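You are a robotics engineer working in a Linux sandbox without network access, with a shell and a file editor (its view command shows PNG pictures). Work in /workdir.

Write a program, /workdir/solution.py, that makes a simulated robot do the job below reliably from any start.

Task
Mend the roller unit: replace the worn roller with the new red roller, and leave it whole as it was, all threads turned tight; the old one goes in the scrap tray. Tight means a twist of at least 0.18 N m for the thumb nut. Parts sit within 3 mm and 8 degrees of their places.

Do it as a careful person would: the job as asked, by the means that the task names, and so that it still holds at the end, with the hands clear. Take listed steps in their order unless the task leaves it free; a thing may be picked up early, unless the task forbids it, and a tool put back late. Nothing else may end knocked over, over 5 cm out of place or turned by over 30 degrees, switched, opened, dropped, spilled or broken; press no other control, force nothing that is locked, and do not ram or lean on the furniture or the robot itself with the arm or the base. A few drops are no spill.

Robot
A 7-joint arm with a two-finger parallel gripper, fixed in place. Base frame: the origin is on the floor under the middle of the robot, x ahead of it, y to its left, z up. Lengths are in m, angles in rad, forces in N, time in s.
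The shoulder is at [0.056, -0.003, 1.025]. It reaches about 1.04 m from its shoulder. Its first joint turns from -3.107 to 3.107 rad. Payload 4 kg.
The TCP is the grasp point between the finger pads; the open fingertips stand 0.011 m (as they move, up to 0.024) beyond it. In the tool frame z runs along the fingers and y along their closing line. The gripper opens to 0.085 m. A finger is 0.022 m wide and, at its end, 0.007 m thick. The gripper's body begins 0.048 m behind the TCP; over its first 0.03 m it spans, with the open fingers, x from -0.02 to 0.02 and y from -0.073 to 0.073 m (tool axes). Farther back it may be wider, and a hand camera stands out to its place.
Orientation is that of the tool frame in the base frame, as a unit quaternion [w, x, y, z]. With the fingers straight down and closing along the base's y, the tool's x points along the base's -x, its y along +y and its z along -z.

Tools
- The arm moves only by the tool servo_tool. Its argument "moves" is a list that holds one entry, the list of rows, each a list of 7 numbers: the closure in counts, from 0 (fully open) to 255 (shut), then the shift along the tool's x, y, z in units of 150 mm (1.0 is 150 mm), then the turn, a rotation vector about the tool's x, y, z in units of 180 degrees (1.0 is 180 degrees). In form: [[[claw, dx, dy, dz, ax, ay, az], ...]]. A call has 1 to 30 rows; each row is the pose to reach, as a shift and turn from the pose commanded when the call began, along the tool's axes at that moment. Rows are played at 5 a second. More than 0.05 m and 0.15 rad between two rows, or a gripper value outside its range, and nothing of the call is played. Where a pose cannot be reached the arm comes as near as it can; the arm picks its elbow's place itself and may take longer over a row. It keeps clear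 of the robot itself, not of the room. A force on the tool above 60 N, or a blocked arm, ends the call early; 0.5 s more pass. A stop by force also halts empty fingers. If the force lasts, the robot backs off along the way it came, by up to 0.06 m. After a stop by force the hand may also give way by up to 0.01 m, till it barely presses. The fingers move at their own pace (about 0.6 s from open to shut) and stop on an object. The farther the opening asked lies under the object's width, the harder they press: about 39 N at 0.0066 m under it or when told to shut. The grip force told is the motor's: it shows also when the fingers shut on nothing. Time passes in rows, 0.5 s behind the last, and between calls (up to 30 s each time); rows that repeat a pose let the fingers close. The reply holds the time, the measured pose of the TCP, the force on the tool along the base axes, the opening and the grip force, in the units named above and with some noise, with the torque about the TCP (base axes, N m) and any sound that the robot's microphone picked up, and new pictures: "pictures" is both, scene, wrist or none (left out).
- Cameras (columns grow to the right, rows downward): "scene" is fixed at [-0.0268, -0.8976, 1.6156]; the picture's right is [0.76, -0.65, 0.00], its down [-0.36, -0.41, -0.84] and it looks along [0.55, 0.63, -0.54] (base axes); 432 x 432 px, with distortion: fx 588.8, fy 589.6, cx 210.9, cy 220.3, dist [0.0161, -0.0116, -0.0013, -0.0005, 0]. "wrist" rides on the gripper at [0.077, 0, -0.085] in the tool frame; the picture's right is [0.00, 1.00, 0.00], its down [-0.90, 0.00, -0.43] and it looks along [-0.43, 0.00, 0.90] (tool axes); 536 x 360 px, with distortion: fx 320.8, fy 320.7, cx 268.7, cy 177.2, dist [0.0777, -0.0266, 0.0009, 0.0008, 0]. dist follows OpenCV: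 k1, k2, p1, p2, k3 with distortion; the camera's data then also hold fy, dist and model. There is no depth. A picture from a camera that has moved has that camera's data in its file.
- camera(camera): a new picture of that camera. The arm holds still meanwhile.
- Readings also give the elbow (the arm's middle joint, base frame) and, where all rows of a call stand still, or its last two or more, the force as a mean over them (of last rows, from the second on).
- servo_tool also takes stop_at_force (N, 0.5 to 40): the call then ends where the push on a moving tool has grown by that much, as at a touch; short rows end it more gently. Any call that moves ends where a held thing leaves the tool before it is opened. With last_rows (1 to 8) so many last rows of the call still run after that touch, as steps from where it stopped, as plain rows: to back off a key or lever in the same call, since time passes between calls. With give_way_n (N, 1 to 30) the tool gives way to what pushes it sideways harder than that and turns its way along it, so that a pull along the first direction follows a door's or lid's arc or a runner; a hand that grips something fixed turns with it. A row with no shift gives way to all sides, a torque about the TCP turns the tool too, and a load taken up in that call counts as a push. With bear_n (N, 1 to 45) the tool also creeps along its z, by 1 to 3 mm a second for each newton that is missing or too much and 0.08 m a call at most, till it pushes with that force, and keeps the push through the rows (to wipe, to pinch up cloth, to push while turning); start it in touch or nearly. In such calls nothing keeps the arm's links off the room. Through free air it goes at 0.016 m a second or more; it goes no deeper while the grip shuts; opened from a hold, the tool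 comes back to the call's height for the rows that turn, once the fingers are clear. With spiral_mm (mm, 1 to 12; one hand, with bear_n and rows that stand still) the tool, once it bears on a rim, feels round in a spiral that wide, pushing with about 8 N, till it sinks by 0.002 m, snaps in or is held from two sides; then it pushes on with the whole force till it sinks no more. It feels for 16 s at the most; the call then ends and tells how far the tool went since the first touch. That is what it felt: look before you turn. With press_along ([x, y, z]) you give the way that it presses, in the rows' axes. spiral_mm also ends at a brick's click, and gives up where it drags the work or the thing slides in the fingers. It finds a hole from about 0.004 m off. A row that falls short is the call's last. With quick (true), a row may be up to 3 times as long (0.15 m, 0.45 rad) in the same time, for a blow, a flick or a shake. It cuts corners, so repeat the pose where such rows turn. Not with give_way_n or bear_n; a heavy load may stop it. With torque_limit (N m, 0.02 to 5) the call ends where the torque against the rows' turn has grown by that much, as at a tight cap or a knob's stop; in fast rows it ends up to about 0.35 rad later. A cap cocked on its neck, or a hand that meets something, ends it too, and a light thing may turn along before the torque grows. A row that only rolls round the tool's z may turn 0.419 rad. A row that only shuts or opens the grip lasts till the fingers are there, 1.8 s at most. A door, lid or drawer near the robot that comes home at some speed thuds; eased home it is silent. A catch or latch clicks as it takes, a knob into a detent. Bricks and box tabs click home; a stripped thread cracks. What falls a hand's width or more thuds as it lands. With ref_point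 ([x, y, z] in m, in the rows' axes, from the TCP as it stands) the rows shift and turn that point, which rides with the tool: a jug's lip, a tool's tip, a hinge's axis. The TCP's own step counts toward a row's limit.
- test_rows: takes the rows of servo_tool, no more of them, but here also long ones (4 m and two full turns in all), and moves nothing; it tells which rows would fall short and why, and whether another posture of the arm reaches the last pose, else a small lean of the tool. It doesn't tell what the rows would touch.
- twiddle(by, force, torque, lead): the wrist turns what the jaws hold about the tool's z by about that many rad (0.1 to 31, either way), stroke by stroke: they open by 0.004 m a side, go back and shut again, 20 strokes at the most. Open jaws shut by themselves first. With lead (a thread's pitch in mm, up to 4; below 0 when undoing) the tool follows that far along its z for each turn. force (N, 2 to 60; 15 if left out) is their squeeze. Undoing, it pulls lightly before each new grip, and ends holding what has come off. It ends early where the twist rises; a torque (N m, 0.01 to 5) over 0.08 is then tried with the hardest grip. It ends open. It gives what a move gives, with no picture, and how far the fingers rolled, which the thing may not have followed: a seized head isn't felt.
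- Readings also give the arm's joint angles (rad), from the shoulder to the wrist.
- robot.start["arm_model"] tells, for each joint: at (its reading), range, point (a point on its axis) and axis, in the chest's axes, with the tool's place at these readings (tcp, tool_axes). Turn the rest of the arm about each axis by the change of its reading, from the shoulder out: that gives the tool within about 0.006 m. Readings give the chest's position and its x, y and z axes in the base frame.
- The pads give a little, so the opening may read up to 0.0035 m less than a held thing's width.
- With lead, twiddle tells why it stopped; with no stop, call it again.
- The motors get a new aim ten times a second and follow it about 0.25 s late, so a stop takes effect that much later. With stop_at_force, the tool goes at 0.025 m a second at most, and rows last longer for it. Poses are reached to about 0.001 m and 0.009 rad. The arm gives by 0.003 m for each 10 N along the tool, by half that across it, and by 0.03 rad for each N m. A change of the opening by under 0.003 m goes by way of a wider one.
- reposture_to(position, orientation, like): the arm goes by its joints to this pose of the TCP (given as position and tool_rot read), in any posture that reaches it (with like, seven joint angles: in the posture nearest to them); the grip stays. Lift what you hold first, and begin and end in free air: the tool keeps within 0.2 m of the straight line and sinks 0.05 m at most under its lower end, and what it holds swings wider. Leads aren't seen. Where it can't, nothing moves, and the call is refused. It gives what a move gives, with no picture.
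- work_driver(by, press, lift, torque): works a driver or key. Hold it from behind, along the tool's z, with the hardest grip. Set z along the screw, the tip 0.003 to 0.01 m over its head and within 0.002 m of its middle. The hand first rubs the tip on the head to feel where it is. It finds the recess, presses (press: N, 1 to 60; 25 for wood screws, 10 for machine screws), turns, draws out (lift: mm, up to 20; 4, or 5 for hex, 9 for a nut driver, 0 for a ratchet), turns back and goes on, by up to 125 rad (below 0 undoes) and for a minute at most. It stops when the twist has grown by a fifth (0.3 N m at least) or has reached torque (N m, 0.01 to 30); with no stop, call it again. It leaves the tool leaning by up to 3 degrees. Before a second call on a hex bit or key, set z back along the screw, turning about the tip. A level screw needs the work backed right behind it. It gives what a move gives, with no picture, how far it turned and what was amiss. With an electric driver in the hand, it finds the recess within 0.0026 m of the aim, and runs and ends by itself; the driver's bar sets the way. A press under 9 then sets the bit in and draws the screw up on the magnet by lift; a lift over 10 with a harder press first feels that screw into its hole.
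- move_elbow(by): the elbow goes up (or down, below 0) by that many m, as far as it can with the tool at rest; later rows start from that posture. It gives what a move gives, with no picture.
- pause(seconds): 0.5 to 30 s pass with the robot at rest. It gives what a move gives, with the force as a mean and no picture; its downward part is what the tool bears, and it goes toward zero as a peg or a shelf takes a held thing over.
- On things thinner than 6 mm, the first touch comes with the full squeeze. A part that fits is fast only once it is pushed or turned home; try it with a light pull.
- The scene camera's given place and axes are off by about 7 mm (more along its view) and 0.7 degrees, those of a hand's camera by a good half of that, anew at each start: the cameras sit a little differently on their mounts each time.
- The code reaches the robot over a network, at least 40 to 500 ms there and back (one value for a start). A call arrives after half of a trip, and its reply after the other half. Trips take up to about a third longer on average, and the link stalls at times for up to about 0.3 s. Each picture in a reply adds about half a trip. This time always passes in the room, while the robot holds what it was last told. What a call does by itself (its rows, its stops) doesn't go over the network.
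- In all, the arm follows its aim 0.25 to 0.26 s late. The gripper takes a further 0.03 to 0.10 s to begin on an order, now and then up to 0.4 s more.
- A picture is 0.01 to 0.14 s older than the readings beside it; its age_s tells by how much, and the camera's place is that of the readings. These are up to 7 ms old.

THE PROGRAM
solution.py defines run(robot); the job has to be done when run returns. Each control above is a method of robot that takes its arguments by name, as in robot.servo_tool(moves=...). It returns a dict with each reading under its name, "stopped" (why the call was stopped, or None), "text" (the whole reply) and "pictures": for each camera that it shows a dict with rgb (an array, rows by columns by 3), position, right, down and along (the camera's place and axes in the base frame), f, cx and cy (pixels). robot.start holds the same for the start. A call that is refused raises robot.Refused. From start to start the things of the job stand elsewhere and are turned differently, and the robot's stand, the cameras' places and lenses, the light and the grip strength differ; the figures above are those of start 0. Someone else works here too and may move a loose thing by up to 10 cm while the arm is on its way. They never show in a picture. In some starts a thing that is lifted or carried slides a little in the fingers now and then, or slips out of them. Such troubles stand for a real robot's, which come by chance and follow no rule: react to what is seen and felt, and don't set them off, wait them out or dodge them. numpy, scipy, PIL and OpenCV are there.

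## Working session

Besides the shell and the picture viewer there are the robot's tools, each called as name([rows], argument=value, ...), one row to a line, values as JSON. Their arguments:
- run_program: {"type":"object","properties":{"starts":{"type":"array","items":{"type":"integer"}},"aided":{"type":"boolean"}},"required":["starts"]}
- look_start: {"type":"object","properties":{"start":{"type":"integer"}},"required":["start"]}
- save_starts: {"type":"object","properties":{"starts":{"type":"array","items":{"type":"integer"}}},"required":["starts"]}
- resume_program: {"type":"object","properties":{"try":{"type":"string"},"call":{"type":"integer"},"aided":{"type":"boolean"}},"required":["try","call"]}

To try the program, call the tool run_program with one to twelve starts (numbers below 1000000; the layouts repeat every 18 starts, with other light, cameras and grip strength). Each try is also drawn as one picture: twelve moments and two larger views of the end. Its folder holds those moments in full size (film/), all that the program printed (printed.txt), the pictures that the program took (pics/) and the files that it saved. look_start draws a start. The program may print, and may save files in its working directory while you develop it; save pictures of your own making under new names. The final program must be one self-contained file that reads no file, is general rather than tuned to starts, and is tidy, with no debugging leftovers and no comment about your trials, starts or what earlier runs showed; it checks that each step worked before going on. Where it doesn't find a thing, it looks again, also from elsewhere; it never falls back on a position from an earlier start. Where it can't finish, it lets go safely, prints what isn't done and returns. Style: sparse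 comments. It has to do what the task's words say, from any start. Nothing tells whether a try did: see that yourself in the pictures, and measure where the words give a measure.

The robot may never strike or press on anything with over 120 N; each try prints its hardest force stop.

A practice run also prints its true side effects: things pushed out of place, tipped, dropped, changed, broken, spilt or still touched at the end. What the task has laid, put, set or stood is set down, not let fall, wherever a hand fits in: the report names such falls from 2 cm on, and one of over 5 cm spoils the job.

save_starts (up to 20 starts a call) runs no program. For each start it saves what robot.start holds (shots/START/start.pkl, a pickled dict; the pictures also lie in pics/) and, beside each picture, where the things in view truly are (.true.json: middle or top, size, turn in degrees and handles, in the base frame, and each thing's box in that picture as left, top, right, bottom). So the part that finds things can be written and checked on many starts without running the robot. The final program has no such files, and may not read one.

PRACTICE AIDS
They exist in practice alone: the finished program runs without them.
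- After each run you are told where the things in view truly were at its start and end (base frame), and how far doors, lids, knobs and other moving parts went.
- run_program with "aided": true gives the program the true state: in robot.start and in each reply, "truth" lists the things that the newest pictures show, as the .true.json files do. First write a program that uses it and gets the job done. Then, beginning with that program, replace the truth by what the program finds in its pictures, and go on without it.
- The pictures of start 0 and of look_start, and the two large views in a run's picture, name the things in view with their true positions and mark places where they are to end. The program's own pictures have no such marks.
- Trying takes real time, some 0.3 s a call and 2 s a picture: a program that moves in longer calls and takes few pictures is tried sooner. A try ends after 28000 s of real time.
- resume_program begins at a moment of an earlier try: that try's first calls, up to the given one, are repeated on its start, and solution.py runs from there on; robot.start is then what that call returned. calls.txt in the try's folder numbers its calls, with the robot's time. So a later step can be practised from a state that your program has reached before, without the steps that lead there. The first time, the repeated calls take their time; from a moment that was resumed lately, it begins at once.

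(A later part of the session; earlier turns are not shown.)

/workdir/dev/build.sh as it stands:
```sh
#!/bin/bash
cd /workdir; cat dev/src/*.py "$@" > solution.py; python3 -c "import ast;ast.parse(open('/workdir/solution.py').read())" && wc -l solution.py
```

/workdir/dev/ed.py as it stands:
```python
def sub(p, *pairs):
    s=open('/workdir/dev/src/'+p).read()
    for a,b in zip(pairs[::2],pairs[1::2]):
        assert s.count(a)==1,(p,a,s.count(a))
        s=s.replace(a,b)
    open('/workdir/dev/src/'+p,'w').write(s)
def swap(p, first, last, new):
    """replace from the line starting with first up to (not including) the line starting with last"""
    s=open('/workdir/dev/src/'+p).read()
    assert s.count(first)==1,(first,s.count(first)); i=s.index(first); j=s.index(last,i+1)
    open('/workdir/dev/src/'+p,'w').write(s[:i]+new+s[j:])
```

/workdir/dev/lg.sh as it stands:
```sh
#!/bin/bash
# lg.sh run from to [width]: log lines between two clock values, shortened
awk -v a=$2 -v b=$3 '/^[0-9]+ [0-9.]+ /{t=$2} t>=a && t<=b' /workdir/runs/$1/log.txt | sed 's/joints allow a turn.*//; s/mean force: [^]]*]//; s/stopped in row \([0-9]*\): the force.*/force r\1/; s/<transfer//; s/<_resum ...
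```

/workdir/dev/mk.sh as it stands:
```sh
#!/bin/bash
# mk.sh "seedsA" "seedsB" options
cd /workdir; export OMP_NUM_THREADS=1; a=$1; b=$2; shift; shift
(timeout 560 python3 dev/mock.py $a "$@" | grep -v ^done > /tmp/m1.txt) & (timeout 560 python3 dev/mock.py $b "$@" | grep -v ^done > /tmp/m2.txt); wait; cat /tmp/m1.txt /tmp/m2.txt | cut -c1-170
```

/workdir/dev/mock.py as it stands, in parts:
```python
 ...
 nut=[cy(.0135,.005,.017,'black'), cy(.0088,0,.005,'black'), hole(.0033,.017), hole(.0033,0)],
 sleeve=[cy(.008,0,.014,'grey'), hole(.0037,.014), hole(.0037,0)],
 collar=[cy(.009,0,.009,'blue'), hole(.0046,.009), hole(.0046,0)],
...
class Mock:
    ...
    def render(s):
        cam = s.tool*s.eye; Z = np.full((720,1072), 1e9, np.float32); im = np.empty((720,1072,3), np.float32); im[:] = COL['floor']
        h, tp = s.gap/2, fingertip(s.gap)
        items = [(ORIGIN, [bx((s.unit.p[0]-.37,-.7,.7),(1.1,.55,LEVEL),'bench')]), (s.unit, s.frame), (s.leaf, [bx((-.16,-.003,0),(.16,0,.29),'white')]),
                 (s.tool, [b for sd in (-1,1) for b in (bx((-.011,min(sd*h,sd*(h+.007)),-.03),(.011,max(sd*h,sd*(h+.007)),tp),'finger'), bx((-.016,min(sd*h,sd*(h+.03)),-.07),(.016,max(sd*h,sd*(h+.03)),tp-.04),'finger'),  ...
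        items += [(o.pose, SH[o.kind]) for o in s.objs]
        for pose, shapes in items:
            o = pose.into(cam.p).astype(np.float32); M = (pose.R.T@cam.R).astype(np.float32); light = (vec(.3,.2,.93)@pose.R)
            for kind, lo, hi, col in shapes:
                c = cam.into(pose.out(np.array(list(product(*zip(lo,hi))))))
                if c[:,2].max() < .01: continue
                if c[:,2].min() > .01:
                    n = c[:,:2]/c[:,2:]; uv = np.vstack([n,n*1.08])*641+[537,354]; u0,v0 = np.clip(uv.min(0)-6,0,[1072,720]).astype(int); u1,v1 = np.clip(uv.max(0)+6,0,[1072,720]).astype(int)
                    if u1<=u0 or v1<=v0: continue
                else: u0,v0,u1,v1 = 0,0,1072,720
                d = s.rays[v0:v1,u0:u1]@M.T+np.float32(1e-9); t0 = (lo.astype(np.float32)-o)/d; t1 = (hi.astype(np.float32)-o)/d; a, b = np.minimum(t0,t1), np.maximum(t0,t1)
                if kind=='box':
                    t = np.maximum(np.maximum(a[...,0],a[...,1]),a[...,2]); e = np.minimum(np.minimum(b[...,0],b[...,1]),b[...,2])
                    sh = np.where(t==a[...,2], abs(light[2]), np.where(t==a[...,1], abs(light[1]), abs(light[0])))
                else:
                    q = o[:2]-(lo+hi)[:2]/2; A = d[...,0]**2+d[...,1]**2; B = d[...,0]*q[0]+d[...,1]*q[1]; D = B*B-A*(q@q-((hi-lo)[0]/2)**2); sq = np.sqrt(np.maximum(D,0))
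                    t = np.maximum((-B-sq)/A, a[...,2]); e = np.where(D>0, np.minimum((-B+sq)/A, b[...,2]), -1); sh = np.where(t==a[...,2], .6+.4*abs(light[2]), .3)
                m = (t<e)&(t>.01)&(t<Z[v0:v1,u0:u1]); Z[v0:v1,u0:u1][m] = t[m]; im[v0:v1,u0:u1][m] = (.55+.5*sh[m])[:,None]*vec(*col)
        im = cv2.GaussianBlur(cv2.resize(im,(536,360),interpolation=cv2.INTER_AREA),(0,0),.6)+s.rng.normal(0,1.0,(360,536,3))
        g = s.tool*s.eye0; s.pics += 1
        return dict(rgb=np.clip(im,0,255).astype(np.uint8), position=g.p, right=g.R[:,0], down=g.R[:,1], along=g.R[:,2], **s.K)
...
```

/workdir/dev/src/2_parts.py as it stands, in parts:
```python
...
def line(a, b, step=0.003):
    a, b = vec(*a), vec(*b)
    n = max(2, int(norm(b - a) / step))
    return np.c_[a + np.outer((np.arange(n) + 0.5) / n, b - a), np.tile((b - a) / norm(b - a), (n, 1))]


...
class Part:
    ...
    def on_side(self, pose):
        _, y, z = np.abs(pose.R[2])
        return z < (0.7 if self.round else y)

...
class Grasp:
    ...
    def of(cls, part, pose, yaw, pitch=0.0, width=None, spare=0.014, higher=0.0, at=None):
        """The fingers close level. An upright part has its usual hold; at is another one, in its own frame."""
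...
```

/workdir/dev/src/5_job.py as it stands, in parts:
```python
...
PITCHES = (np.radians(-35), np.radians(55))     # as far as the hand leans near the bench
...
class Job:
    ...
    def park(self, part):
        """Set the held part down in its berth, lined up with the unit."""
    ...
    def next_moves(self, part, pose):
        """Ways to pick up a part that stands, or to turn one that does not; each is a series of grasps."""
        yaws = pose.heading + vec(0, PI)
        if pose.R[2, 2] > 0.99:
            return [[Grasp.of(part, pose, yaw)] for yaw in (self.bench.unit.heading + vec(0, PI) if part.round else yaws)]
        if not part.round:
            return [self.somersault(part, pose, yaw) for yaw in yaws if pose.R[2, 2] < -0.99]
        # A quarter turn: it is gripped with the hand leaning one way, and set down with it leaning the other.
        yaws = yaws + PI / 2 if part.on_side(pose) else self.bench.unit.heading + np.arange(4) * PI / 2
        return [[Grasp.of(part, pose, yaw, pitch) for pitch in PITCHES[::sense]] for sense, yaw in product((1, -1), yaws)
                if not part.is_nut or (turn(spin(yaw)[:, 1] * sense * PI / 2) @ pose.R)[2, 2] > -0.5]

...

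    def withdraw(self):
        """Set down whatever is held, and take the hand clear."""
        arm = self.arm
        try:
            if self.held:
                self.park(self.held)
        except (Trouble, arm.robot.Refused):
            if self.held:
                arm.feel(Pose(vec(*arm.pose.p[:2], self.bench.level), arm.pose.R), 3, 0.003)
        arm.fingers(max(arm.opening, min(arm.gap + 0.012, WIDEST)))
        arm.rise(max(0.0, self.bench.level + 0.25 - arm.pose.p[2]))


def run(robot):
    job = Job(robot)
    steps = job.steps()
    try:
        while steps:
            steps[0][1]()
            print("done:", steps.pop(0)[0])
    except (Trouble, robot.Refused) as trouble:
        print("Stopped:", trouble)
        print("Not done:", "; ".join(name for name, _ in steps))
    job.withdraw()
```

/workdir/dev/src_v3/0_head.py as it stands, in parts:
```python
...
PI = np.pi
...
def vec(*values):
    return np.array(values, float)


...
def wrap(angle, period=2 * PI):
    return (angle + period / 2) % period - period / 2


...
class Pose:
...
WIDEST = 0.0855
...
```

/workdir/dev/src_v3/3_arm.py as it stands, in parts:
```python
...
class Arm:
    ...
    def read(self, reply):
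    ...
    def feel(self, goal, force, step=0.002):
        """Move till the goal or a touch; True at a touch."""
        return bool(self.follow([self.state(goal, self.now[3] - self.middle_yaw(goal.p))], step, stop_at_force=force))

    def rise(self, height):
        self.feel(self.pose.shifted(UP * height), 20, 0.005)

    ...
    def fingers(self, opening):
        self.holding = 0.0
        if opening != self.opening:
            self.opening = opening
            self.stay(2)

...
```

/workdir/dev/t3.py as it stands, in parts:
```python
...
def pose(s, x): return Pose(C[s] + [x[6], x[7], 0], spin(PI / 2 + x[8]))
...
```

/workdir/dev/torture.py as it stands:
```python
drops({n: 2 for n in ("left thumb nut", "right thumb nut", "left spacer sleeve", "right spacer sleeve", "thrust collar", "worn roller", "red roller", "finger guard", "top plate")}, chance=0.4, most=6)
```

```bash
cd /workdir; dev/lg.sh 027_start9 790 945 175 | sed 's/J\[[^]]*\]//' | grep -v "^[0-9]* [0-9.]* look\|fingers<spread"; grep "ev gauge.*sleeve" runs/0*/log.txt | awk '{print $1,$7}' | sed 's/runs.//; s/.log.txt://' | tr '\n' ';'
```

```text
2 799.8 travel<lookouts<search_small<locate 24  [0.5001, 0.1494, 0.9347] yaw 1.615 tilt 0.002  F [-0.9, -0.2, 0.9] gap 0.0852 0.1 
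3 801.0 travel<lookouts<search_small<locate 3  [0.503, 0.1886, 0.9395] yaw 1.572 tilt 0.004  F [-0.5, 0.6, -0.4] gap 0.0852 0.1 
   PIC 001_lookouts
     ev sightings left spacer sleeve 0.68 [0.4683 0.2244 0.7478] h 0.350 up -0.00
     ev sightings left spacer sleeve 0.63 [0.471  0.2188 0.7398] h 0.067 up 1.00
     ev sightings left spacer sleeve 0.47 [0.4732 0.2255 0.7478] h 0.168 up -0.00
6 809.1 travel<see_loose<search_small<locate 9  [0.4716, 0.2171, 0.8205] yaw 1.922 tilt 0.003  F [-0.2, 0.1, -0.8] gap 0.0397 0.1 
   PIC 002_see_loose
     ev see_loose left spacer sleeve 0.68 [0.4672 0.2241 0.7478] h 0.370 up -0.00
     ev sightings left spacer sleeve 0.67 [0.4671 0.2242 0.7478] h 0.376 up -0.00
     ev sightings left spacer sleeve 0.53 [0.4696 0.2188 0.7398] h 0.098 up 1.00
     ev sightings left spacer sleeve 0.42 [0.4716 0.2247 0.7478] h 0.186 up -0.00
     ev sightings left spacer sleeve 0.43 [0.4622 0.2217 0.7478] h 0.675 up -0.00
9 814.0 travel<close_on<stand_up 8  [0.4732, 0.2066, 0.8231] yaw 1.939 tilt 0.609  F [0.5, 0.0, 0.3] gap 0.0296 0.1 
10 817.5 feel<close_on<stand_up 14 {'saf': 6} [0.4735, 0.2072, 0.7682] yaw 1.938 tilt 0.612  F [0.0, 0.3, -0.1] gap 0.0296 0.0 
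11 818.4 settle<close_on<stand_up 1  [0.4732, 0.2081, 0.7673] yaw 1.938 tilt 0.611  F [-0.7, 0.7, -0.3] gap 0.0296 0.1 
12 819.3 settle<close_on<stand_up 1  [0.4737, 0.207, 0.7674] yaw 1.938 tilt 0.611  F [0.4, -0.2, -0.2] gap 0.0296 0.2 
13 820.7 fingers<close_on<stand_up 2  [0.4736, 0.207, 0.7673] yaw 1.938 tilt 0.611  F [-0.3, 0.5, 0.2] gap 0.0159 30.7 
14 822.6 feel<lift<stand_up 6 {'saf': 8} [0.4739, 0.2068, 0.7871] yaw 1.938 tilt 0.611  F [-0.3, -0.2, 0.8] gap 0.0001 24.3 
## 823 call 14 left spacer sleeve: it slipped out of the fingers
16 827.5 travel<lookouts<search_small<locate 9  [0.4662, 0.2226, 0.9386] yaw 1.574 tilt 0.002  F [0.5, 0.4, -0.8] gap 0.0851 0.1 
   PIC 003_lookouts
     ev sightings left spacer sleeve 0.84 [0.4807 0.2003 0.7398] h -0.000 up 1.00
     ev sightings left spacer sleeve 0.39 [0.4749 0.2042 0.7478] h 1.173 up -0.00
19 834.0 travel<see_loose<search_small<locate 7  [0.4807, 0.2018, 0.819] yaw 1.571 tilt 0.002  F [-0.9, 0.2, -0.1] gap 0.0394 0.0 
   PIC 004_see_loose
     ev see_loose left spacer sleeve 0.84 [0.4806 0.2    0.7398] h -0.000 up 1.00
     ev sightings left spacer sleeve 0.84 [0.4806 0.2    0.7398] h 0.000 up 1.00
     ev sightings left spacer sleeve 0.30 [0.4787 0.2064 0.7478] h 0.403 up 0.00
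22 839.8 feel<close_on<pick 13 {'saf': 6} [0.4803, 0.1996, 0.7664] yaw 1.571 tilt 0.002  F [1.0, -0.7, -0.6] gap 0.0298 0.0 
23 841.1 fingers<close_on<pick 2  [0.4804, 0.1995, 0.7664] yaw 1.571 tilt 0.002  F [-0.4, -0.1, 0.1] gap 0.0155 31.1 
24 842.9 feel<lift<pick 6 {'saf': 8} [0.4794, 0.1988, 0.7874] yaw 1.571 tilt 0.002  F [-0.1, 0.6, -0.6] gap 0.0155 30.9 
25 845.6 travel<set_down<park 10  [0.5353, 0.0879, 0.8239] yaw 1.571 tilt 0.002  F [0.4, -0.4, 0.2] gap 0.0155 31.0 
26 848.7 feel<lower<set_down<park 12 {'saf': 4} [0.5366, 0.0853, 0.7757] yaw 1.571 tilt 0.002  F [0.3, 0.0, -0.2] gap 0.0155 30.4 
27 851.2 feel<lower<set_down<park 12 {'saf': 3} [0.5366, 0.0856, 0.7666] yaw 1.571 tilt 0.002  F [0.3, -0.2, 0.9] gap 0.0155 31.0 STOP force r9
28 852.5 fingers<let_go<set_down<park 2  [0.5367, 0.0856, 0.7666] yaw 1.571 tilt 0.002  F [0.7, -0.3, 0.3] gap 0.0277 0.1 
29 854.4 feel<let_go<set_down<park 6 {'saf': 20} [0.5363, 0.085, 0.7903] yaw 1.571 tilt 0.002  F [0.2, -0.3, 0.5] gap 0.0277 0.0 
31 857.1 travel<see_loose<locate 4  [0.5378, 0.0859, 0.8193] yaw 1.579 tilt 0.007  F [-0.2, 0.1, -0.5] gap 0.0395 0.1 
   PIC 005_see_loose
     ev see_loose left spacer sleeve 0.79 [0.5365 0.0859 0.7398] h 1.571 up 1.00
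## 858 call 32 righted left spacer sleeve [0.5365 0.0859 0.7398]
34 865.1 travel<lookouts<search_small<locate 24  [0.4971, -0.3347, 0.9382] yaw 1.571 tilt 0.004  F [0.0, -0.2, 0.2] gap 0.0845 0.0 
   PIC 006_lookouts
     ev sightings thrust collar 0.67 [ 0.4683 -0.3058  0.7398] h 0.000 up 1.00
     ev sightings thrust collar 0.65 [ 0.4678 -0.3119  0.7488] h 2.949 up -0.00
     ev sightings thrust collar 0.66 [ 0.4694 -0.303   0.7488] h -0.171 up 0.00
     ev sightings thrust collar 0.37 [ 0.4643 -0.3034  0.7398] h 0.000 up 1.00
37 870.0 travel<see_loose<search_small<locate 7  [0.4695, -0.3042, 0.8191] yaw 1.574 tilt 0.002  F [0.2, 0.6, -1.1] gap 0.0403 0.1 
   PIC 007_see_loose
     ev see_loose thrust collar 0.55 [ 0.4688 -0.3068  0.7398] h 0.000 up 1.00
     ev sightings thrust collar 0.76 [ 0.4683 -0.3119  0.7488] h 2.968 up -0.00
     ev sightings thrust collar 0.76 [ 0.4697 -0.3031  0.7488] h -0.152 up 0.00
     ev sightings thrust collar 0.55 [ 0.4688 -0.3068  0.7398] h 0.000 up 1.00
     ev sightings thrust collar 0.31 [ 0.4679 -0.3091  0.7488] h 2.247 up 0.00
39 876.8 travel<see_loose<search_small<locate 24  [0.4681, -0.3073, 0.8209] yaw -2.183 tilt 0.004  F [-0.1, 0.1, -0.6] gap 0.0403 0.0 
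40 878.5 travel<see_loose<search_small<locate 5  [0.4685, -0.3078, 0.8201] yaw -1.744 tilt 0.002  F [0.1, -1.1, -0.3] gap 0.0403 0.1 
   PIC 008_see_loose
     ev see_loose thrust collar 0.85 [ 0.4683 -0.3119  0.7488] h 2.985 up -0.00
     ev sightings thrust collar 0.85 [ 0.4683 -0.3119  0.7488] h 2.984 up -0.00
     ev sightings thrust collar 0.85 [ 0.4697 -0.303   0.7488] h -0.148 up 0.00
     ev sightings thrust collar 0.51 [ 0.4686 -0.3106  0.7398] h -0.000 up 1.00
43 883.4 travel<close_on<stand_up 8  [0.4705, -0.2971, 0.8229] yaw -1.724 tilt 0.609  F [0.4, -1.2, 1.1] gap 0.0323 0.0 
44 886.8 feel<close_on<stand_up 14 {'saf': 6} [0.471, -0.2955, 0.7694] yaw -1.724 tilt 0.609  F [0.7, -0.2, 0.5] gap 0.0323 0.0 
45 887.7 settle<close_on<stand_up 1  [0.4709, -0.2957, 0.7681] yaw -1.727 tilt 0.609  F [-0.5, 0.5, -0.4] gap 0.0323 0.1 
46 888.6 settle<close_on<stand_up 1  [0.4704, -0.2975, 0.767] yaw -1.736 tilt 0.609  F [0.5, 0.3, -0.2] gap 0.0323 0.0 
47 889.8 fingers<close_on<stand_up 2  [0.4703, -0.2974, 0.767] yaw -1.732 tilt 0.608  F [0.5, -0.7, 0.0] gap 0.0181 31.3 
48 891.7 feel<lift<stand_up 6 {'saf': 8} [0.4709, -0.2986, 0.7859] yaw -1.736 tilt 0.607  F [-0.1, 0.4, -0.2] gap 0.0181 30.7 
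49 896.0 travel<set_down<stand_up 18  [0.4662, -0.3269, 0.8208] yaw -1.727 tilt 0.963  F [0.2, 0.8, -0.4] gap 0.0175 31.1 
50 899.3 feel<lower<set_down<stand_up 13 {'saf': 4} [0.4669, -0.3259, 0.7719] yaw -1.726 tilt 0.956  F [-0.1, 0.6, -0.4] gap 0.0175 30.7 
51 901.8 feel<lower<set_down<stand_up 12 {'saf': 3} [0.4667, -0.3257, 0.763] yaw -1.726 tilt 0.956  F [-0.2, 0.3, 0.4] gap 0.0175 30.9 STOP fo
52 903.1 fingers<let_go<set_down<stand_up 2  [0.4663, -0.3259, 0.7628] yaw -1.726 tilt 0.956  F [-0.5, 0.4, 0.7] gap 0.0297 0.1 
53 904.9 feel<let_go<set_down<stand_up 6 {'saf': 20} [0.4659, -0.3254, 0.7887] yaw -1.726 tilt 0.956  F [-0.1, 0.4, 0.4] gap 0.0297 0.0 
55 911.8 travel<see_loose<locate 24  [0.4677, -0.3128, 0.8224] yaw 2.293 tilt 0.231  F [0.0, -1.0, 0.5] gap 0.0396 0.0 
56 914.1 travel<see_loose<locate 8  [0.4698, -0.3076, 0.8205] yaw 1.568 tilt 0.002  F [-0.3, -0.9, -0.6] gap 0.0396 0.1 
   PIC 009_see_loose
     ev see_loose thrust collar 0.97 [ 0.4701 -0.3063  0.7398] h 2.987 up 1.00
## 915 call 57 righted thrust collar [ 0.4701 -0.3063  0.7398]
58 917.6 travel<see_loose<locate 9  [0.5333, -0.1874, 0.8193] yaw 1.572 tilt 0.003  F [0.1, -0.1, 0.0] gap 0.0396 0.0 
   PIC 010_see_loose
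     ev see_loose right spacer sleeve 0.00 [ 0.5307 -0.188   0.7398] h 1.571 up 1.00
61 922.4 travel<lookouts<search_small<locate 8  [0.5352, -0.1868, 0.9409] yaw 1.571 tilt 0.000  F [-0.4, -0.3, -0.5] gap 0.0847 0.0 
   PIC 011_lookouts
     ev sightings right spacer sleeve 0.66 [ 0.5835 -0.1661  0.7398] h -0.000 up 1.00
     ev sightings right spacer sleeve 0.32 [ 0.6516 -0.1457  0.7658] h 0.000 up 1.00
64 930.3 travel<see_loose<search_small<locate 7  [0.5827, -0.1661, 0.8228] yaw 1.835 tilt 0.003  F [0.2, -0.3, 1.3] gap 0.0407 0.0 
   PIC 012_see_loose
     ev see_loose right spacer sleeve 0.71 [ 0.5831 -0.1657  0.7398] h -0.000 up 1.00
     ev sightings right spacer sleeve 0.71 [ 0.5831 -0.1657  0.7398] h -0.000 up 1.00
     ev sightings right spacer sleeve 0.27 [ 0.5809 -0.1595  0.7478] h 0.312 up 0.00
67 936.2 feel<close_on<pick 14 {'saf': 6} [0.5844, -0.1653, 0.7803] yaw 1.832 tilt 0.004  F [-0.1, 0.6, 0.8] gap 0.0304 0.1 STOP force r13
68 938.3 feel<rise<close_on<pick 7 {'saf': 20} [0.5864, -0.1638, 0.8113] yaw 1.835 tilt 0.002  F [0.7, 0.5, 0.1] gap 0.0304 0.0 
## 938 call 68 right spacer sleeve: the fingers met something on the way down
70 941.2 travel<see_loose<locate 5  [0.5834, -0.1655, 0.8198] yaw 2.097 tilt 0.004  F [0.4, -0.6, -0.3] gap 0.0406 0.1 
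   PIC 013_see_loose
     ev see_loose right spacer sleeve 0.67 [ 0.5831 -0.166   0.7398] h -0.000 up 1.00
     ev sightings right spacer sleeve 0.67 [ 0.5831 -0.166   0.7398] h -0.000 up 1.00
     ev sightings right spacer sleeve 0.27 [ 0.5812 -0.1608  0.7478] h 0.089 up -0.00
     ev sightings right spacer sleeve 0.29 [ 0.5801 -0.1735  0.7478] h 2.964 up -0.00
## 942 call 71 moved [ 0.5831 -0.166   0.7398]
008_start11 0.53;008_start11 0.45;008_start3 0.43;008_start3 0.25;008_start3 0.42;008_start3 0.31;008_start3 0.47;008_start3 0.42;008_start3 0.40;008_start3 0.57;008_start5 0.44;008_start5 0.40;009_start0 0.64;009_start0 0.47;009_start12 0.58;009_start12 0.54;009_start7 0.59;009_start7 0.53;025_start14 0.61;025_start14 0.57;025_start9 0.66;025_start9 0.61;
```

```bash
cd /workdir; python3 - <<'E'
exec(open('dev/ed.py').read())
swap('5_job.py', '    def withdraw', 'def run(robot)', '''    def withdraw(self):
        """Set down whatever is held, and take the hand clear."""
        arm, setbacks = self.arm, suppress(Trouble, self.arm.robot.Refused)
        with setbacks:
            if self.held:
                self.park(self.held)
        with setbacks:
            if self.held:
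                arm.feel(Pose(vec(*arm.pose.p[:2], self.bench.level), arm.pose.R), 3, 0.003)
        with setbacks:
            arm.fingers(max(arm.opening, min(arm.gap + 0.012, WIDEST)))
            arm.rise(max(0.0, self.bench.level + 0.25 - arm.pose.p[2]))


''')
E
awk 'length>120{print FILENAME":"FNR": "$0}' dev/src/*.py
```

```text
dev/src/2_parts.py:89:         ends = [(x, 0.02) for side in (-1, 1) for x in side * (vec(0.0373, 0.0403) if side * eye[0] > 0.04 else vec(0.039))]
dev/src/5_job.py:377:             holds = [(5 * abs(x), width, vec(x, half_width - 0.005, thickness / 2)) for x in (-0.066, 0.066, -0.08, 0.08)]
dev/src/5_job.py:381:         return [(drawback + 0.05 * abs(wrap(pose.heading + a - heading)), pose.heading + a, -slope * np.cos(a), width, at)
dev/src/5_job.py:555:             return [[Grasp.of(part, pose, yaw)] for yaw in (self.bench.unit.heading + vec(0, PI) if part.round else yaws)]
dev/src/5_job.py:560:         return [[Grasp.of(part, pose, yaw, pitch) for pitch in PITCHES[::sense]] for sense, yaw in product((1, -1), yaws)
dev/src/5_job.py:566:         first = Grasp.of(part, pose, yaw, pitch, 2 * part.size[1], at=vec(hold * np.sign(ahead @ pose.R[:, 0]), 0, 0.002))
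```

```bash
cd /workdir; python3 - <<'E'
exec(open('dev/ed.py').read())
sub('2_parts.py', '''        ends = [(x, 0.02) for side in (-1, 1) for x in side * (vec(0.0373, 0.0403) if side * eye[0] > 0.04 else vec(0.039))]
        edges += [line((x, -0.006, z), (x, 0.006, z), 0.0015) for x, z in ends]
''', '''        ends = [side * x for side in (-1, 1) for x in ((0.0373, 0.0403) if side * eye[0] > 0.04 else (0.039,))]
        edges += [line((x, -0.006, 0.02), (x, 0.006, 0.02), 0.0015) for x in ends]
''')
sub('5_job.py', '''            holds = [(5 * abs(x), width, vec(x, half_width - 0.005, thickness / 2)) for x in (-0.066, 0.066, -0.08, 0.08)]
''', '''            edge = vec(0, half_width - 0.005, thickness / 2)
            holds = [(5 * abs(x), width, edge + (x, 0, 0)) for x in (-0.066, 0.066, -0.08, 0.08)]
''', '''        return [(drawback + 0.05 * abs(wrap(pose.heading + a - heading)), pose.heading + a, -slope * np.cos(a), width, at)
                for (drawback, width, at), a in product(holds, (0, PI))]
''', '''        return [(drawback + 0.05 * abs(wrap(pose.heading + a - heading)), pose.heading + a, -slope * np.cos(a), *hold)
                for (drawback, *hold), a in product(holds, (0, PI))]
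''', '''        yaws = pose.heading + vec(0, PI)
        if pose.R[2, 2] > 0.99:
            return [[Grasp.of(part, pose, yaw)] for yaw in (self.bench.unit.heading + vec(0, PI) if part.round else yaws)]
''', '''        yaws, square = pose.heading + vec(0, PI), self.bench.unit.heading + np.arange(4) * PI / 2
        if pose.R[2, 2] > 0.99:
            return [[Grasp.of(part, pose, yaw)] for yaw in (square[::2] if part.round else yaws)]
''', '''        yaws = yaws + PI / 2 if part.on_side(pose) else self.bench.unit.heading + np.arange(4) * PI / 2
        return [[Grasp.of(part, pose, yaw, pitch) for pitch in PITCHES[::sense]] for sense, yaw in product((1, -1), yaws)
''', '''        return [[Grasp.of(part, pose, yaw, pitch) for pitch in PITCHES[::sense]]
                for sense, yaw in product((1, -1), yaws + PI / 2 if part.on_side(pose) else square)
''', '''        first = Grasp.of(part, pose, yaw, pitch, 2 * part.size[1], at=vec(hold * np.sign(ahead @ pose.R[:, 0]), 0, 0.002))
''', '''        end = vec(hold * np.sign(ahead @ pose.R[:, 0]), 0, 0.002)
        first = Grasp.of(part, pose, yaw, pitch, 2 * part.size[1], at=end)
''')
E
awk 'length>120{print FILENAME":"FNR": "$0}' dev/src/*.py; time dev/mk.sh "5" "1" drop=0.01 slide=0.01 move=0.03; dev/build.sh dev/harness.py dev/torture.py
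```

```text
364 [mock] slid sleeve
457 [mock] slipped collar
457 [mock] landed collar at [-0.162  0.082  0.   ] R22 1.0
461 thrust collar: it slipped out of the fingers
609 [mock] slipped plate
609 [mock] landed plate at [-0.008  0.143  0.   ] R22 1.0
612 top plate: it slipped out of the fingers
643 [mock] slid plate
648 [mock] BAD crash: hit 9
649 top plate: the hand met something
649 [mock] slid plate
699 [mock] slipped sleeve
699 [mock] landed sleeve at [-0.135  0.122  0.008] R22 0.0
700 right spacer sleeve: it slipped out of the fingers
931 Stopped: the right spacer sleeve is not to be found
931 Not done: fit the right spacer sleeve; fit the left spacer sleeve; fit the finger guard; fit the right thumb nut; fit the left thumb nut; tighten the left thumb nut; 
clock 934 calls 428 pics 76
SEED 5 (False, ['BAD crash: hit 9']) clock 934 calls 429 pics 77 real 97
69 [mock] moved tray
179 [mock] slid nut
454 [mock] slid collar
clock 959 calls 453 pics 55
SEED 1 (np.True_, []) clock 959 calls 454 pics 56 real 27
1883 solution.py
real	1m38.219s
user	2m1.897s
sys	0m2.782s
```

```bash
cd /workdir; awk '/landed sleeve/{f=1} f' /tmp/mock5/log.txt | grep "ev \|##" | head -20 | cut -c1-120; sed -i "s/sleeve=\[cy(.008,0,.014,'grey')/sleeve=[cy(.008,0,.014,'white')/; s/np.where(t==a\[...,2\], .6+.4\*abs(light\[2\]), .3)/np.where(t==a[...,2], .6+.4*abs(light[2]), .3+(.3*np.sin(5*np.arctan2(q[1]+t*d[...,1],q[0]+t*d[...,0])) if hi[2]==.014 else 0))/" dev/mock.py; time dev/mk.sh "5" "7" drop=0.01 slide=0.01 move=0.03
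```

```text
## 699 call 338 [mock] landed sleeve at [-0.135  0.122  0.008] R22 0.0
## 700 call 339 right spacer sleeve: it slipped out of the fingers
     ev sightings right spacer sleeve 0.30 [ 0.7207 -0.1464  0.7547] h 1.488 up -0.00
     ev tumbled right spacer sleeve 0.22 [ 0.5895 -0.1568  0.7481] h -0.187 tilt 89
     ev sightings right spacer sleeve 0.47 [ 0.6746 -0.1395  0.7467] h 0.073 up 1.00
     ev see_loose right spacer sleeve -0.04 [ 0.6713 -0.1377  0.7467] h 0.073 up 1.00
     ev sightings right spacer sleeve 0.40 [ 0.688  -0.1235  0.7657] h -0.000 up 1.00
     ev see_loose right spacer sleeve 0.06 [ 0.6893 -0.1236  0.7657] h -0.000 up 1.00
     ev tumbled right spacer sleeve 0.00 [ 0.6843 -0.1465  0.7536] h -0.530 tilt 6
     ev sightings right spacer sleeve 0.36 [ 0.741  -0.1367  0.7467] h 0.000 up 1.00
     ev sightings right spacer sleeve 0.26 [0.7384 0.0729 0.7737] h -0.016 up 0.00
     ev see_loose right spacer sleeve -0.03 [ 0.7434 -0.1359  0.7467] h 0.000 up 1.00
     ev sightings right spacer sleeve 0.25 [ 0.7404 -0.1349  0.7467] h 0.000 up 1.00
     ev tumbled right spacer sleeve 0.00 [0.7351 0.0904 0.7422] h 0.641 tilt 13
     ev sightings right spacer sleeve 0.36 [ 0.5909 -0.1491  0.7477] h -0.176 up 0.00
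     ev sightings right spacer sleeve 0.33 [ 0.5883 -0.1634  0.7477] h 2.953 up 0.00
     ev see_loose right spacer sleeve 0.26 [ 0.5908 -0.1498  0.7477] h -0.191 up -0.00
     ev sightings right spacer sleeve 0.26 [ 0.5881 -0.1635  0.7477] h 2.950 up 0.00
     ev sightings right spacer sleeve 0.26 [ 0.5907 -0.1498  0.7477] h -0.186 up -0.00
## 931 call 427 Stopped: the right spacer sleeve is not to be found
364 [mock] slid sleeve
457 [mock] slipped collar
457 [mock] landed collar at [-0.162  0.082  0.   ] R22 1.0
461 thrust collar: it slipped out of the fingers
609 [mock] slipped plate
609 [mock] landed plate at [-0.008  0.152  0.   ] R22 1.0
611 top plate: it slipped out of the fingers
643 [mock] slid plate
647 [mock] BAD crash: hit 9
648 top plate: the hand met something
648 [mock] slid plate
699 [mock] slipped sleeve
699 [mock] landed sleeve at [-0.135  0.122  0.008] R22 0.0
700 right spacer sleeve: it slipped out of the fingers
736 [mock] BAD let fall sleeve 0.005
736 [mock] landed sleeve at [-0.133  0.111  0.   ] R22 1.0
736 [mock] BAD crash: hit sleeve
788 [mock] slid sleeve
821 finger guard: it has slid in the fingers
821 [mock] slid guard
clock 1132 calls 541 pics 69
SEED 5 (np.True_, ['BAD crash: hit 9', 'BAD let fall sleeve 0.005', 'BAD crash: hit sleeve']) clock 1132 calls 542 pics 70 real 41
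179 [mock] slid nut
301 [mock] slid nut
394 [mock] slid sleeve
616 [mock] slid sleeve
620 right spacer sleeve: it has slid in the fingers
673 [mock] slid sleeve
701 [mock] slid guard
706 finger guard: it has slid in the fingers
706 [mock] slid guard
732 [mock] slipped guard
732 [mock] landed guard at [-0.021  0.215  0.   ] R22 1.0
733 finger guard: it slipped out of the fingers
795 [mock] slipped nut
795 [mock] landed nut at [-0.09   0.072  0.013] R22 0.0
798 right thumb nut: it slipped out of the fingers
829 [mock] slid nut
866 [mock] BAD let fall nut 0.004
866 [mock] landed nut at [-0.137  0.165  0.013] R22 0.0
866 [mock] BAD crash: hit nut
868 [mock] BAD crash: hit nut
869 [mock] BAD crash: hit nut
871 right thumb nut: the hand met something on its way
871 [mock] BAD crash: hit nut
873 right thumb nut: the hand met something on its way
873 [mock] BAD crash: hit nut
875 right thumb nut: the hand met something on its way
875 [mock] BAD crash: hit nut
877 right thumb nut: the hand met something on its way
877 [mock] BAD crash: hit nut
879 right thumb nut: the hand met something on its way
879 [mock] BAD crash: hit nut
881 right thumb nut: the hand met something on its way
881 [mock] BAD crash: hit nut
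883 right thumb nut: the hand met something on its way
883 [mock] BAD crash: hit nut
885 right thumb nut: the hand met something on its way
885 [mock] BAD crash: hit nut
887 right thumb nut: the hand met something on its way
887 Stopped: the right thumb nut did not get there in 12 attempts
887 Not done: fit the right thumb nut; fit the left thumb nut; tighten the left thumb nut; tighten the right thumb nut; check the finished unit; check the scrap tray
887 [mock] BAD crash: hit nut
clock 889 calls 439 pics 58
SEED 7 (False, ['BAD let fall nut 0.004', 'BAD crash: hit nut', 'BAD crash: hit nut', 'BAD crash: hit nut', 'BAD crash: hit nut', 'BAD crash: hit nut', 'BAD crash: hit nu
real	0m41.974s
user	1m16.542s
sys	0m0.850s
```

```bash
cd /workdir; dev/build.sh dev/harness.py dev/torture.py
```

```text
1883 solution.py
```

run_program(starts=[13,15,16,1,2,10,11,17], aided=true)

```text
start 13: the program ran to its end; ended at 1362 s after 562 calls; force stops 0; side effects: none; picture: runs/028_start13/film.png
truly, at the start (base frame, m): red roller middle [0.673, -0.295, 0.765], turned 159.0 degrees; knurled roller middle [0.71, -0.05, 0.791], turned -90.0 degrees; guide roller middle [0.71, -0.094, 0.791], turned -90.0 degrees; top plate middle [0.71, -0.05, 0.834], turned -90.0 degrees; finger guard middle [0.71, -0.05, 0.855], turned -90.0 degrees; spacer sleeve middle [0.71, 0.038, 0.838], turned -90.0 degrees; thumb nut middle [0.71, 0.038, 0.857], turned -90.0 degrees; thumb nut middle [0.71, -0.138, 0.857], turned -90.0 degrees; worn roller middle [0.71, -0.006, 0.791], turned -90.0 degrees; unit scrap top [0.612, 0.299, 0.744], turned -95.0 degrees; scrap tray middle [0.612, 0.299, 0.759], turned -95.0 degrees
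truly, at the end (base frame, m): red roller middle [0.71, -0.006, 0.791], turned 160.0 degrees; knurled roller middle [0.71, -0.05, 0.791], turned -90.0 degrees; guide roller middle [0.71, -0.094, 0.791], turned -90.0 degrees; top plate middle [0.71, -0.05, 0.834], turned -90.0 degrees; finger guard middle [0.71, -0.05, 0.855], turned -90.0 degrees; thumb nut middle [0.71, 0.038, 0.857], turned -121.0 degrees; thumb nut middle [0.71, -0.138, 0.857], turned -53.0 degrees; worn roller middle [0.611, 0.299, 0.769], turned -5.0 degrees; unit scrap top [0.612, 0.299, 0.744], turned -95.0 degrees; scrap tray middle [0.612, 0.299, 0.759], turned -95.0 degrees
351 DROP right thumb nut ['travel', 'set_down', 'park']
354 right thumb nut: it slipped out of the fingers
438 DROP finger guard ['travel', 'set_down', 'park']
441 finger guard: it slipped out of the fingers
477 DROP finger guard ['travel', 'set_down', 'park']
480 finger guard: it slipped out of the fingers
597 DROP right spacer sleeve ['travel', 'set_down', 'park']
600 right spacer sleeve: it slipped out of the fingers
620 DROP right spacer sleeve ['travel', 'set_down', 'park']
622 right spacer sleeve: it slipped out of the fingers
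713 DROP thrust collar ['travel', 'set_down', 'park']
716 thrust collar: it slipped out of the fingers
clock 1362 calls 562 pics 76

start 15: the program ran to its end; ended at 1863 s after 661 calls; force stops 0; side effects: none; picture: runs/028_start15/film.png
truly, at the start (base frame, m): red roller middle [0.636, -0.308, 0.765], turned -60.0 degrees; knurled roller middle [0.66, -0.05, 0.791], turned -90.0 degrees; guide roller middle [0.66, -0.094, 0.791], turned -90.0 degrees; top plate middle [0.66, -0.05, 0.834], turned -90.0 degrees; finger guard middle [0.66, -0.05, 0.855], turned -90.0 degrees; spacer sleeve middle [0.66, -0.138, 0.838], turned -90.0 degrees; thumb nut middle [0.66, 0.038, 0.857], turned -90.0 degrees; thumb nut middle [0.66, -0.138, 0.857], turned -90.0 degrees; worn roller middle [0.66, -0.006, 0.791], turned -90.0 degrees; unit scrap top [0.73, 0.177, 0.744], turned -82.0 degrees
truly, at the end (base frame, m): red roller middle [0.66, -0.006, 0.791], turned 59.0 degrees; knurled roller middle [0.66, -0.05, 0.791], turned -90.0 degrees; guide roller middle [0.66, -0.094, 0.791], turned -90.0 degrees; top plate middle [0.661, -0.051, 0.834], turned -90.0 degrees; finger guard middle [0.66, -0.05, 0.855], turned -90.0 degrees; spacer sleeve middle [0.661, 0.038, 0.838], turned -90.0 degrees; thumb nut middle [0.66, 0.038, 0.857], turned -119.0 degrees; thumb nut middle [0.66, -0.138, 0.857], turned -125.0 degrees; worn roller middle [0.726, 0.178, 0.76], turned 98.0 degrees; unit scrap top [0.73, 0.177, 0.744], turned -82.0 degrees; scrap tray middle [0.73, 0.177, 0.759], turned -82.0 degrees; roller unit leaflet middle [0.983, -0.009, 0.873], turned -93.0 degrees
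421 DROP finger guard ['travel', 'set_down', 'park']
425 finger guard: it slipped out of the fingers
573 DROP top plate ['travel', 'set_down', 'park']
577 top plate: it slipped out of the fingers
623 top plate: it lay too close to its neighbours to be gripped
708 DROP worn roller ['travel', 'view_from', 'find_tray']
711 worn roller: it slipped out of the fingers
891 DROP red roller ['travel', 'insert', 'transfer']
896 red roller: it slipped out of the fingers
1050 DROP thrust collar ['travel', 'insert', 'transfer']
1056 thrust collar: it slipped out of the fingers
1164 DROP thrust collar ['travel', 'insert', 'transfer']
1168 thrust collar: it slipped out of the fingers
1200 thrust collar: it has slid in the fingers
1372 finger guard: the fingers did not close on it
clock 1863 calls 661 pics 99

start 16: the program ran to its end; ended at 572 s after 231 calls; force stops 0; side effects: none; picture: runs/028_start16/film.png
truly, at the start (base frame, m): red roller middle [0.677, -0.191, 0.765], turned -125.0 degrees; knurled roller middle [0.61, -0.15, 0.791], turned -90.0 degrees; guide roller middle [0.61, -0.194, 0.791], turned -90.0 degrees; top plate middle [0.61, -0.15, 0.834], turned -90.0 degrees; finger guard middle [0.61, -0.15, 0.855], turned -90.0 degrees; spacer sleeve middle [0.61, -0.062, 0.838], turned -90.0 degrees; thumb nut middle [0.61, -0.062, 0.857], turned -90.0 degrees; thumb nut middle [0.61, -0.238, 0.857], turned -90.0 degrees; worn roller middle [0.61, -0.106, 0.791], turned -90.0 degrees; unit scrap top [0.502, 0.099, 0.744], turned -58.0 degrees; scrap tray middle [0.502, 0.099, 0.759], turned -58.0 degrees
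truly, at the end (base frame, m): red roller middle [0.677, -0.191, 0.765], turned -125.0 degrees; knurled roller middle [0.61, -0.15, 0.791], turned -90.0 degrees; guide roller middle [0.61, -0.194, 0.791], turned -90.0 degrees; thrust collar middle [0.61, -0.106, 0.82], turned -91.0 degrees; thrust collar middle [0.61, -0.15, 0.82], turned -90.0 degrees; thrust collar middle [0.61, -0.194, 0.82], turned -90.0 degrees; top plate middle [0.482, -0.163, 0.756], turned -73.0 degrees; finger guard middle [0.49, -0.153, 0.75], turned -81.0 degrees; spacer sleeve middle [0.435, -0.063, 0.747], turned -90.0 degrees; spacer sleeve middle [0.486, -0.285, 0.747], turned -90.0 degrees; thumb nut middle [0.425, -0.011, 0.748], turned -88.0 degrees; thumb nut middle [0.424, -0.292, 0.748], turned 129.0 degrees; worn roller middle [0.61, -0.106, 0.791], turned -90.0 degrees; unit scrap top [0.502, 0.099, 0.744], turned -58.0 degrees; scrap tray middle [0.502, 0.099, 0.759], turned -58.0 degrees; roller unit leaflet middle [0.86, -0.047, 0.873], turned -82.0 degrees
373 DROP finger guard ['travel', 'set_down', 'park']
376 finger guard: it slipped out of the fingers
415 finger guard: it lay too close to its neighbours to be gripped
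511 DROP top plate ['travel', 'set_down', 'park']
515 top plate: it slipped out of the fingers
550 Stopped: there is no room for the top plate
550 Not done: take off the top plate; tell which roller is worn; take off the thrust collar; put the worn roller in the scrap tray; fit the red roller; fit the thrust collar;
clock 572 calls 231 pics 29

start 1: the program ran to its end; ended at 1525 s after 614 calls; force stops 0; side effects: none; picture: runs/028_start1/film.png
truly, at the start (base frame, m): red roller middle [0.456, -0.273, 0.765], turned 166.0 degrees; knurled roller middle [0.66, -0.05, 0.791], turned -90.0 degrees; guide roller middle [0.66, -0.094, 0.791], turned -90.0 degrees; top plate middle [0.66, -0.05, 0.834], turned -90.0 degrees; finger guard middle [0.66, -0.05, 0.855], turned -90.0 degrees; spacer sleeve middle [0.66, -0.138, 0.838], turned -90.0 degrees; thumb nut middle [0.66, 0.038, 0.857], turned -90.0 degrees; thumb nut middle [0.66, -0.138, 0.857], turned -90.0 degrees; worn roller middle [0.66, -0.006, 0.791], turned -90.0 degrees; unit scrap top [0.539, 0.19, 0.744], turned -119.0 degrees
truly, at the end (base frame, m): red roller middle [0.66, -0.006, 0.791], turned 166.0 degrees; knurled roller middle [0.66, -0.05, 0.791], turned -90.0 degrees; guide roller middle [0.66, -0.094, 0.791], turned -90.0 degrees; top plate middle [0.661, -0.051, 0.834], turned -90.0 degrees; finger guard middle [0.661, -0.05, 0.855], turned -90.0 degrees; spacer sleeve middle [0.661, -0.138, 0.838], turned -29.0 degrees; thumb nut middle [0.66, 0.038, 0.857], turned -115.0 degrees; thumb nut middle [0.66, -0.138, 0.857], turned -73.0 degrees; worn roller middle [0.539, 0.19, 0.769], turned -30.0 degrees; unit scrap top [0.539, 0.19, 0.744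], turned -119.0 degrees; scrap tray middle [0.539, 0.19, 0.759], turned -119.0 degrees; roller unit leaflet middle [0.848, -0.005, 0.873], turned -89.0 degrees
353 DROP right thumb nut ['travel', 'set_down', 'park']
356 right thumb nut: it slipped out of the fingers
393 right thumb nut: it does not lift off
430 DROP right thumb nut ['travel', 'set_down', 'park']
433 right thumb nut: it slipped out of the fingers
481 right thumb nut: it slipped out of the fingers
644 DROP left spacer sleeve ['travel', 'set_down', 'park']
647 left spacer sleeve: it slipped out of the fingers
720 DROP right spacer sleeve ['travel', 'set_down', 'park']
724 right spacer sleeve: it slipped out of the fingers
780 DROP top plate ['travel', 'set_down', 'park']
786 top plate: it slipped out of the fingers
829 top plate: it lay too close to its neighbours to be gripped
872 DROP thrust collar ['travel', 'set_down', 'park']
875 thrust collar: it slipped out of the fingers
clock 1525 calls 614 pics 77

start 2: the program ran to its end; ended at 1239 s after 525 calls; force stops 0; side effects: none; picture: runs/028_start2/film.png
truly, at the start (base frame, m): red roller middle [0.651, -0.205, 0.765], turned 111.0 degrees; knurled roller middle [0.56, -0.05, 0.791], turned -90.0 degrees; guide roller middle [0.56, -0.094, 0.791], turned -90.0 degrees; top plate middle [0.56, -0.05, 0.834], turned -90.0 degrees; finger guard middle [0.56, -0.05, 0.855], turned -90.0 degrees; spacer sleeve middle [0.56, 0.038, 0.838], turned -90.0 degrees; spacer sleeve middle [0.56, -0.138, 0.838], turned -90.0 degrees; thumb nut middle [0.56, 0.038, 0.857], turned -90.0 degrees; thumb nut middle [0.56, -0.138, 0.857], turned -90.0 degrees; worn roller middle [0.56, -0.006, 0.791], turned -90.0 degrees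; unit scrap top [0.423, 0.223, 0.744], turned -83.0 degrees; scrap tray middle [0.423, 0.223, 0.759], turned -83.0 degrees
truly, at the end (base frame, m): red roller middle [0.56, -0.006, 0.791], turned 105.0 degrees; knurled roller middle [0.56, -0.05, 0.791], turned -90.0 degrees; guide roller middle [0.56, -0.094, 0.791], turned -90.0 degrees; top plate middle [0.561, -0.051, 0.834], turned -90.0 degrees; finger guard middle [0.56, -0.049, 0.855], turned -90.0 degrees; spacer sleeve middle [0.56, 0.038, 0.838], turned -94.0 degrees; spacer sleeve middle [0.561, -0.138, 0.838], turned -58.0 degrees; thumb nut middle [0.56, 0.038, 0.857], turned -124.0 degrees; thumb nut middle [0.56, -0.138, 0.857], turned 84.0 degrees; worn roller middle [0.423, 0.223, 0.769], turned 48.0 degrees; unit scrap top [0.423, 0.223, 0.744], turned -83.0 degrees; scrap tray middle [0.423, 0.223, 0.759], turned -83.0 degrees
204 DROP left thumb nut ['travel', 'set_down', 'park']
207 left thumb nut: it slipped out of the fingers
247 DROP left thumb nut ['travel', 'set_down', 'park']
251 left thumb nut: it slipped out of the fingers
493 DROP left spacer sleeve ['travel', 'set_down', 'park']
495 left spacer sleeve: it slipped out of the fingers
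535 DROP right spacer sleeve ['travel', 'set_down', 'park']
538 right spacer sleeve: it slipped out of the fingers
658 DROP worn roller ['travel', 'set_down', 'scrap']
663 worn roller: it slipped out of the fingers
721 DROP red roller ['travel', 'insert', 'transfer']
726 red roller: it slipped out of the fingers
clock 1239 calls 525 pics 67

start 10: the program ran to its end; ended at 335 s after 140 calls; force stops 0; side effects: none; picture: runs/028_start10/film.png
truly, at the start (base frame, m): red roller middle [0.77, 0.051, 0.765], turned -84.0 degrees; knurled roller middle [0.71, 0.0, 0.791], turned -90.0 degrees; guide roller middle [0.71, -0.044, 0.791], turned -90.0 degrees; top plate middle [0.71, 0.0, 0.834], turned -90.0 degrees; finger guard middle [0.71, 0.0, 0.855], turned -90.0 degrees; spacer sleeve middle [0.71, 0.088, 0.838], turned -90.0 degrees; spacer sleeve middle [0.71, -0.088, 0.838], turned -90.0 degrees; thumb nut middle [0.71, 0.088, 0.857], turned -90.0 degrees; thumb nut middle [0.71, -0.088, 0.857], turned -90.0 degrees; worn roller middle [0.71, 0.044, 0.791], turned -90.0 degrees; unit scrap top [0.62, 0.264, 0.744], turned -127.0 degrees
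truly, at the end (base frame, m): red roller middle [0.77, 0.051, 0.765], turned -84.0 degrees; knurled roller middle [0.71, 0.0, 0.791], turned -90.0 degrees; guide roller middle [0.71, -0.044, 0.791], turned -90.0 degrees; top plate middle [0.71, 0.0, 0.834], turned -90.0 degrees; finger guard middle [0.71, 0.0, 0.855], turned -90.0 degrees; spacer sleeve middle [0.71, 0.088, 0.838], turned -90.0 degrees; thumb nut middle [0.499, 0.097, 0.748], turned -71.0 degrees; thumb nut middle [0.71, -0.088, 0.857], turned -90.0 degrees; worn roller middle [0.71, 0.044, 0.791], turned -90.0 degrees; unit scrap top [0.62, 0.264, 0.744], turned -127.0 degrees; roller unit leaflet middle [0.976, -0.045, 0.873], turned -76.0 degrees; scrap tray middle [0.62, 0.264, 0.759], turned -127.0 degrees
193 DROP left thumb nut ['travel', 'set_down', 'park']
196 left thumb nut: it slipped out of the fingers
320 right thumb nut: the arm falls short
321 right thumb nut: the arm falls short
322 right thumb nut: the arm falls short
323 right thumb nut: the arm falls short
324 right thumb nut: the arm falls short
325 right thumb nut: the arm falls short
326 right thumb nut: the arm falls short
327 right thumb nut: the arm falls short
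328 right thumb nut: the arm falls short
329 right thumb nut: the arm falls short
330 right thumb nut: the arm falls short
331 right thumb nut: the arm falls short
331 Stopped: the right thumb nut did not get there in 12 attempts
331 Not done: take off the right thumb nut; take off the finger guard; take off the left spacer sleeve; take off the right spacer sleeve; take off the top plate; tell which r
clock 334 calls 140 pics 16

start 11: the program ran to its end; ended at 844 s after 307 calls; force stops 0; side effects: none; picture: runs/028_start11/film.png
truly, at the start (base frame, m): red roller middle [0.65, -0.098, 0.765], turned 138.0 degrees; knurled roller middle [0.56, -0.15, 0.791], turned -90.0 degrees; guide roller middle [0.56, -0.194, 0.791], turned -90.0 degrees; top plate middle [0.56, -0.15, 0.834], turned -90.0 degrees; finger guard middle [0.56, -0.15, 0.855], turned -90.0 degrees; thumb nut middle [0.56, -0.062, 0.857], turned -90.0 degrees; thumb nut middle [0.56, -0.238, 0.857], turned -90.0 degrees; worn roller middle [0.56, -0.106, 0.791], turned -90.0 degrees; unit scrap top [0.468, 0.118, 0.744], turned -121.0 degrees
truly, at the end (base frame, m): red roller middle [0.65, -0.098, 0.765], turned 138.0 degrees; knurled roller middle [0.56, -0.15, 0.791], turned -90.0 degrees; guide roller middle [0.56, -0.194, 0.791], turned -90.0 degrees; thrust collar middle [0.56, -0.106, 0.82], turned -90.0 degrees; thrust collar middle [0.56, -0.15, 0.82], turned -90.0 degrees; thrust collar middle [0.56, -0.194, 0.82], turned -90.0 degrees; top plate middle [0.427, -0.169, 0.749], turned -90.0 degrees; finger guard middle [0.35, -0.15, 0.75], turned -90.0 degrees; spacer sleeve middle [0.434, -0.014, 0.747], turned -92.0 degrees; spacer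 sleeve middle [0.431, -0.264, 0.747], turned 16.0 degrees; thumb nut middle [0.374, -0.009, 0.748], turned -95.0 degrees; thumb nut middle [0.375, -0.291, 0.748], turned -69.0 degrees; worn roller middle [0.56, -0.106, 0.791], turned -90.0 degrees; unit scrap top [0.468, 0.118, 0.744], turned -121.0 degrees; scrap tray middle [0.468, 0.118, 0.759], turned -121.0 degrees; roller unit leaflet middle [0.846, -0.205, 0.873], turned -101.0 degrees
218 DROP left thumb nut ['travel', 'set_down', 'park']
222 left thumb nut: it slipped out of the fingers
477 DROP finger guard ['travel', 'set_down', 'park']
481 finger guard: it slipped out of the fingers
557 DROP left spacer sleeve ['travel', 'set_down', 'park']
561 left spacer sleeve: it slipped out of the fingers
623 DROP right spacer sleeve ['travel', 'set_down', 'park']
626 right spacer sleeve: it slipped out of the fingers
660 DROP right spacer sleeve ['travel', 'set_down', 'park']
663 right spacer sleeve: it slipped out of the fingers
774 DROP top plate ['travel', 'set_down', 'park']
779 top plate: it slipped out of the fingers
819 Stopped: there is no room for the top plate
819 Not done: take off the top plate; tell which roller is worn; take off the thrust collar; put the worn roller in the scrap tray; fit the red roller; fit the thrust collar;
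clock 844 calls 307 pics 38

start 17: the program ran to its end; ended at 1629 s after 611 calls; force stops 0; side effects: none; picture: runs/028_start17/film.png
truly, at the start (base frame, m): red roller middle [0.522, -0.375, 0.765], turned -32.0 degrees; knurled roller middle [0.66, -0.1, 0.791], turned -90.0 degrees; guide roller middle [0.66, -0.144, 0.791], turned -90.0 degrees; top plate middle [0.66, -0.1, 0.834], turned -90.0 degrees; finger guard middle [0.66, -0.1, 0.855], turned -90.0 degrees; thumb nut middle [0.66, -0.012, 0.857], turned -90.0 degrees; thumb nut middle [0.66, -0.188, 0.857], turned -90.0 degrees; worn roller middle [0.66, -0.056, 0.791], turned -90.0 degrees; unit scrap top [0.62, 0.2, 0.744], turned -97.0 degrees
truly, at the end (base frame, m): red roller middle [0.66, -0.056, 0.791], turned -32.0 degrees; knurled roller middle [0.66, -0.1, 0.791], turned -90.0 degrees; guide roller middle [0.66, -0.144, 0.791], turned -90.0 degrees; top plate middle [0.661, -0.1, 0.834], turned -90.0 degrees; finger guard middle [0.66, -0.099, 0.855], turned -90.0 degrees; thumb nut middle [0.66, -0.012, 0.857], turned 56.0 degrees; thumb nut middle [0.66, -0.188, 0.857], turned 90.0 degrees; worn roller middle [0.619, 0.2, 0.769], turned 25.0 degrees; unit scrap top [0.62, 0.2, 0.744], turned -97.0 degrees; scrap tray middle [0.62, 0.2, 0.759], turned -97.0 degrees
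206 DROP left thumb nut ['travel', 'set_down', 'park']
209 left thumb nut: it slipped out of the fingers
779 DROP right spacer sleeve ['travel', 'set_down', 'park']
783 right spacer sleeve: it slipped out of the fingers
838 DROP top plate ['travel', 'set_down', 'park']
845 top plate: it slipped out of the fingers
885 top plate: the fingers did not close on it
920 DROP thrust collar ['travel', 'set_down', 'park']
924 thrust collar: it slipped out of the fingers
990 DROP worn roller ['travel', 'set_down', 'scrap']
995 worn roller: it slipped out of the fingers
1013 DROP worn roller ['travel', 'view_from', 'find_tray']
1016 worn roller: it slipped out of the fingers
clock 1629 calls 611 pics 92
```

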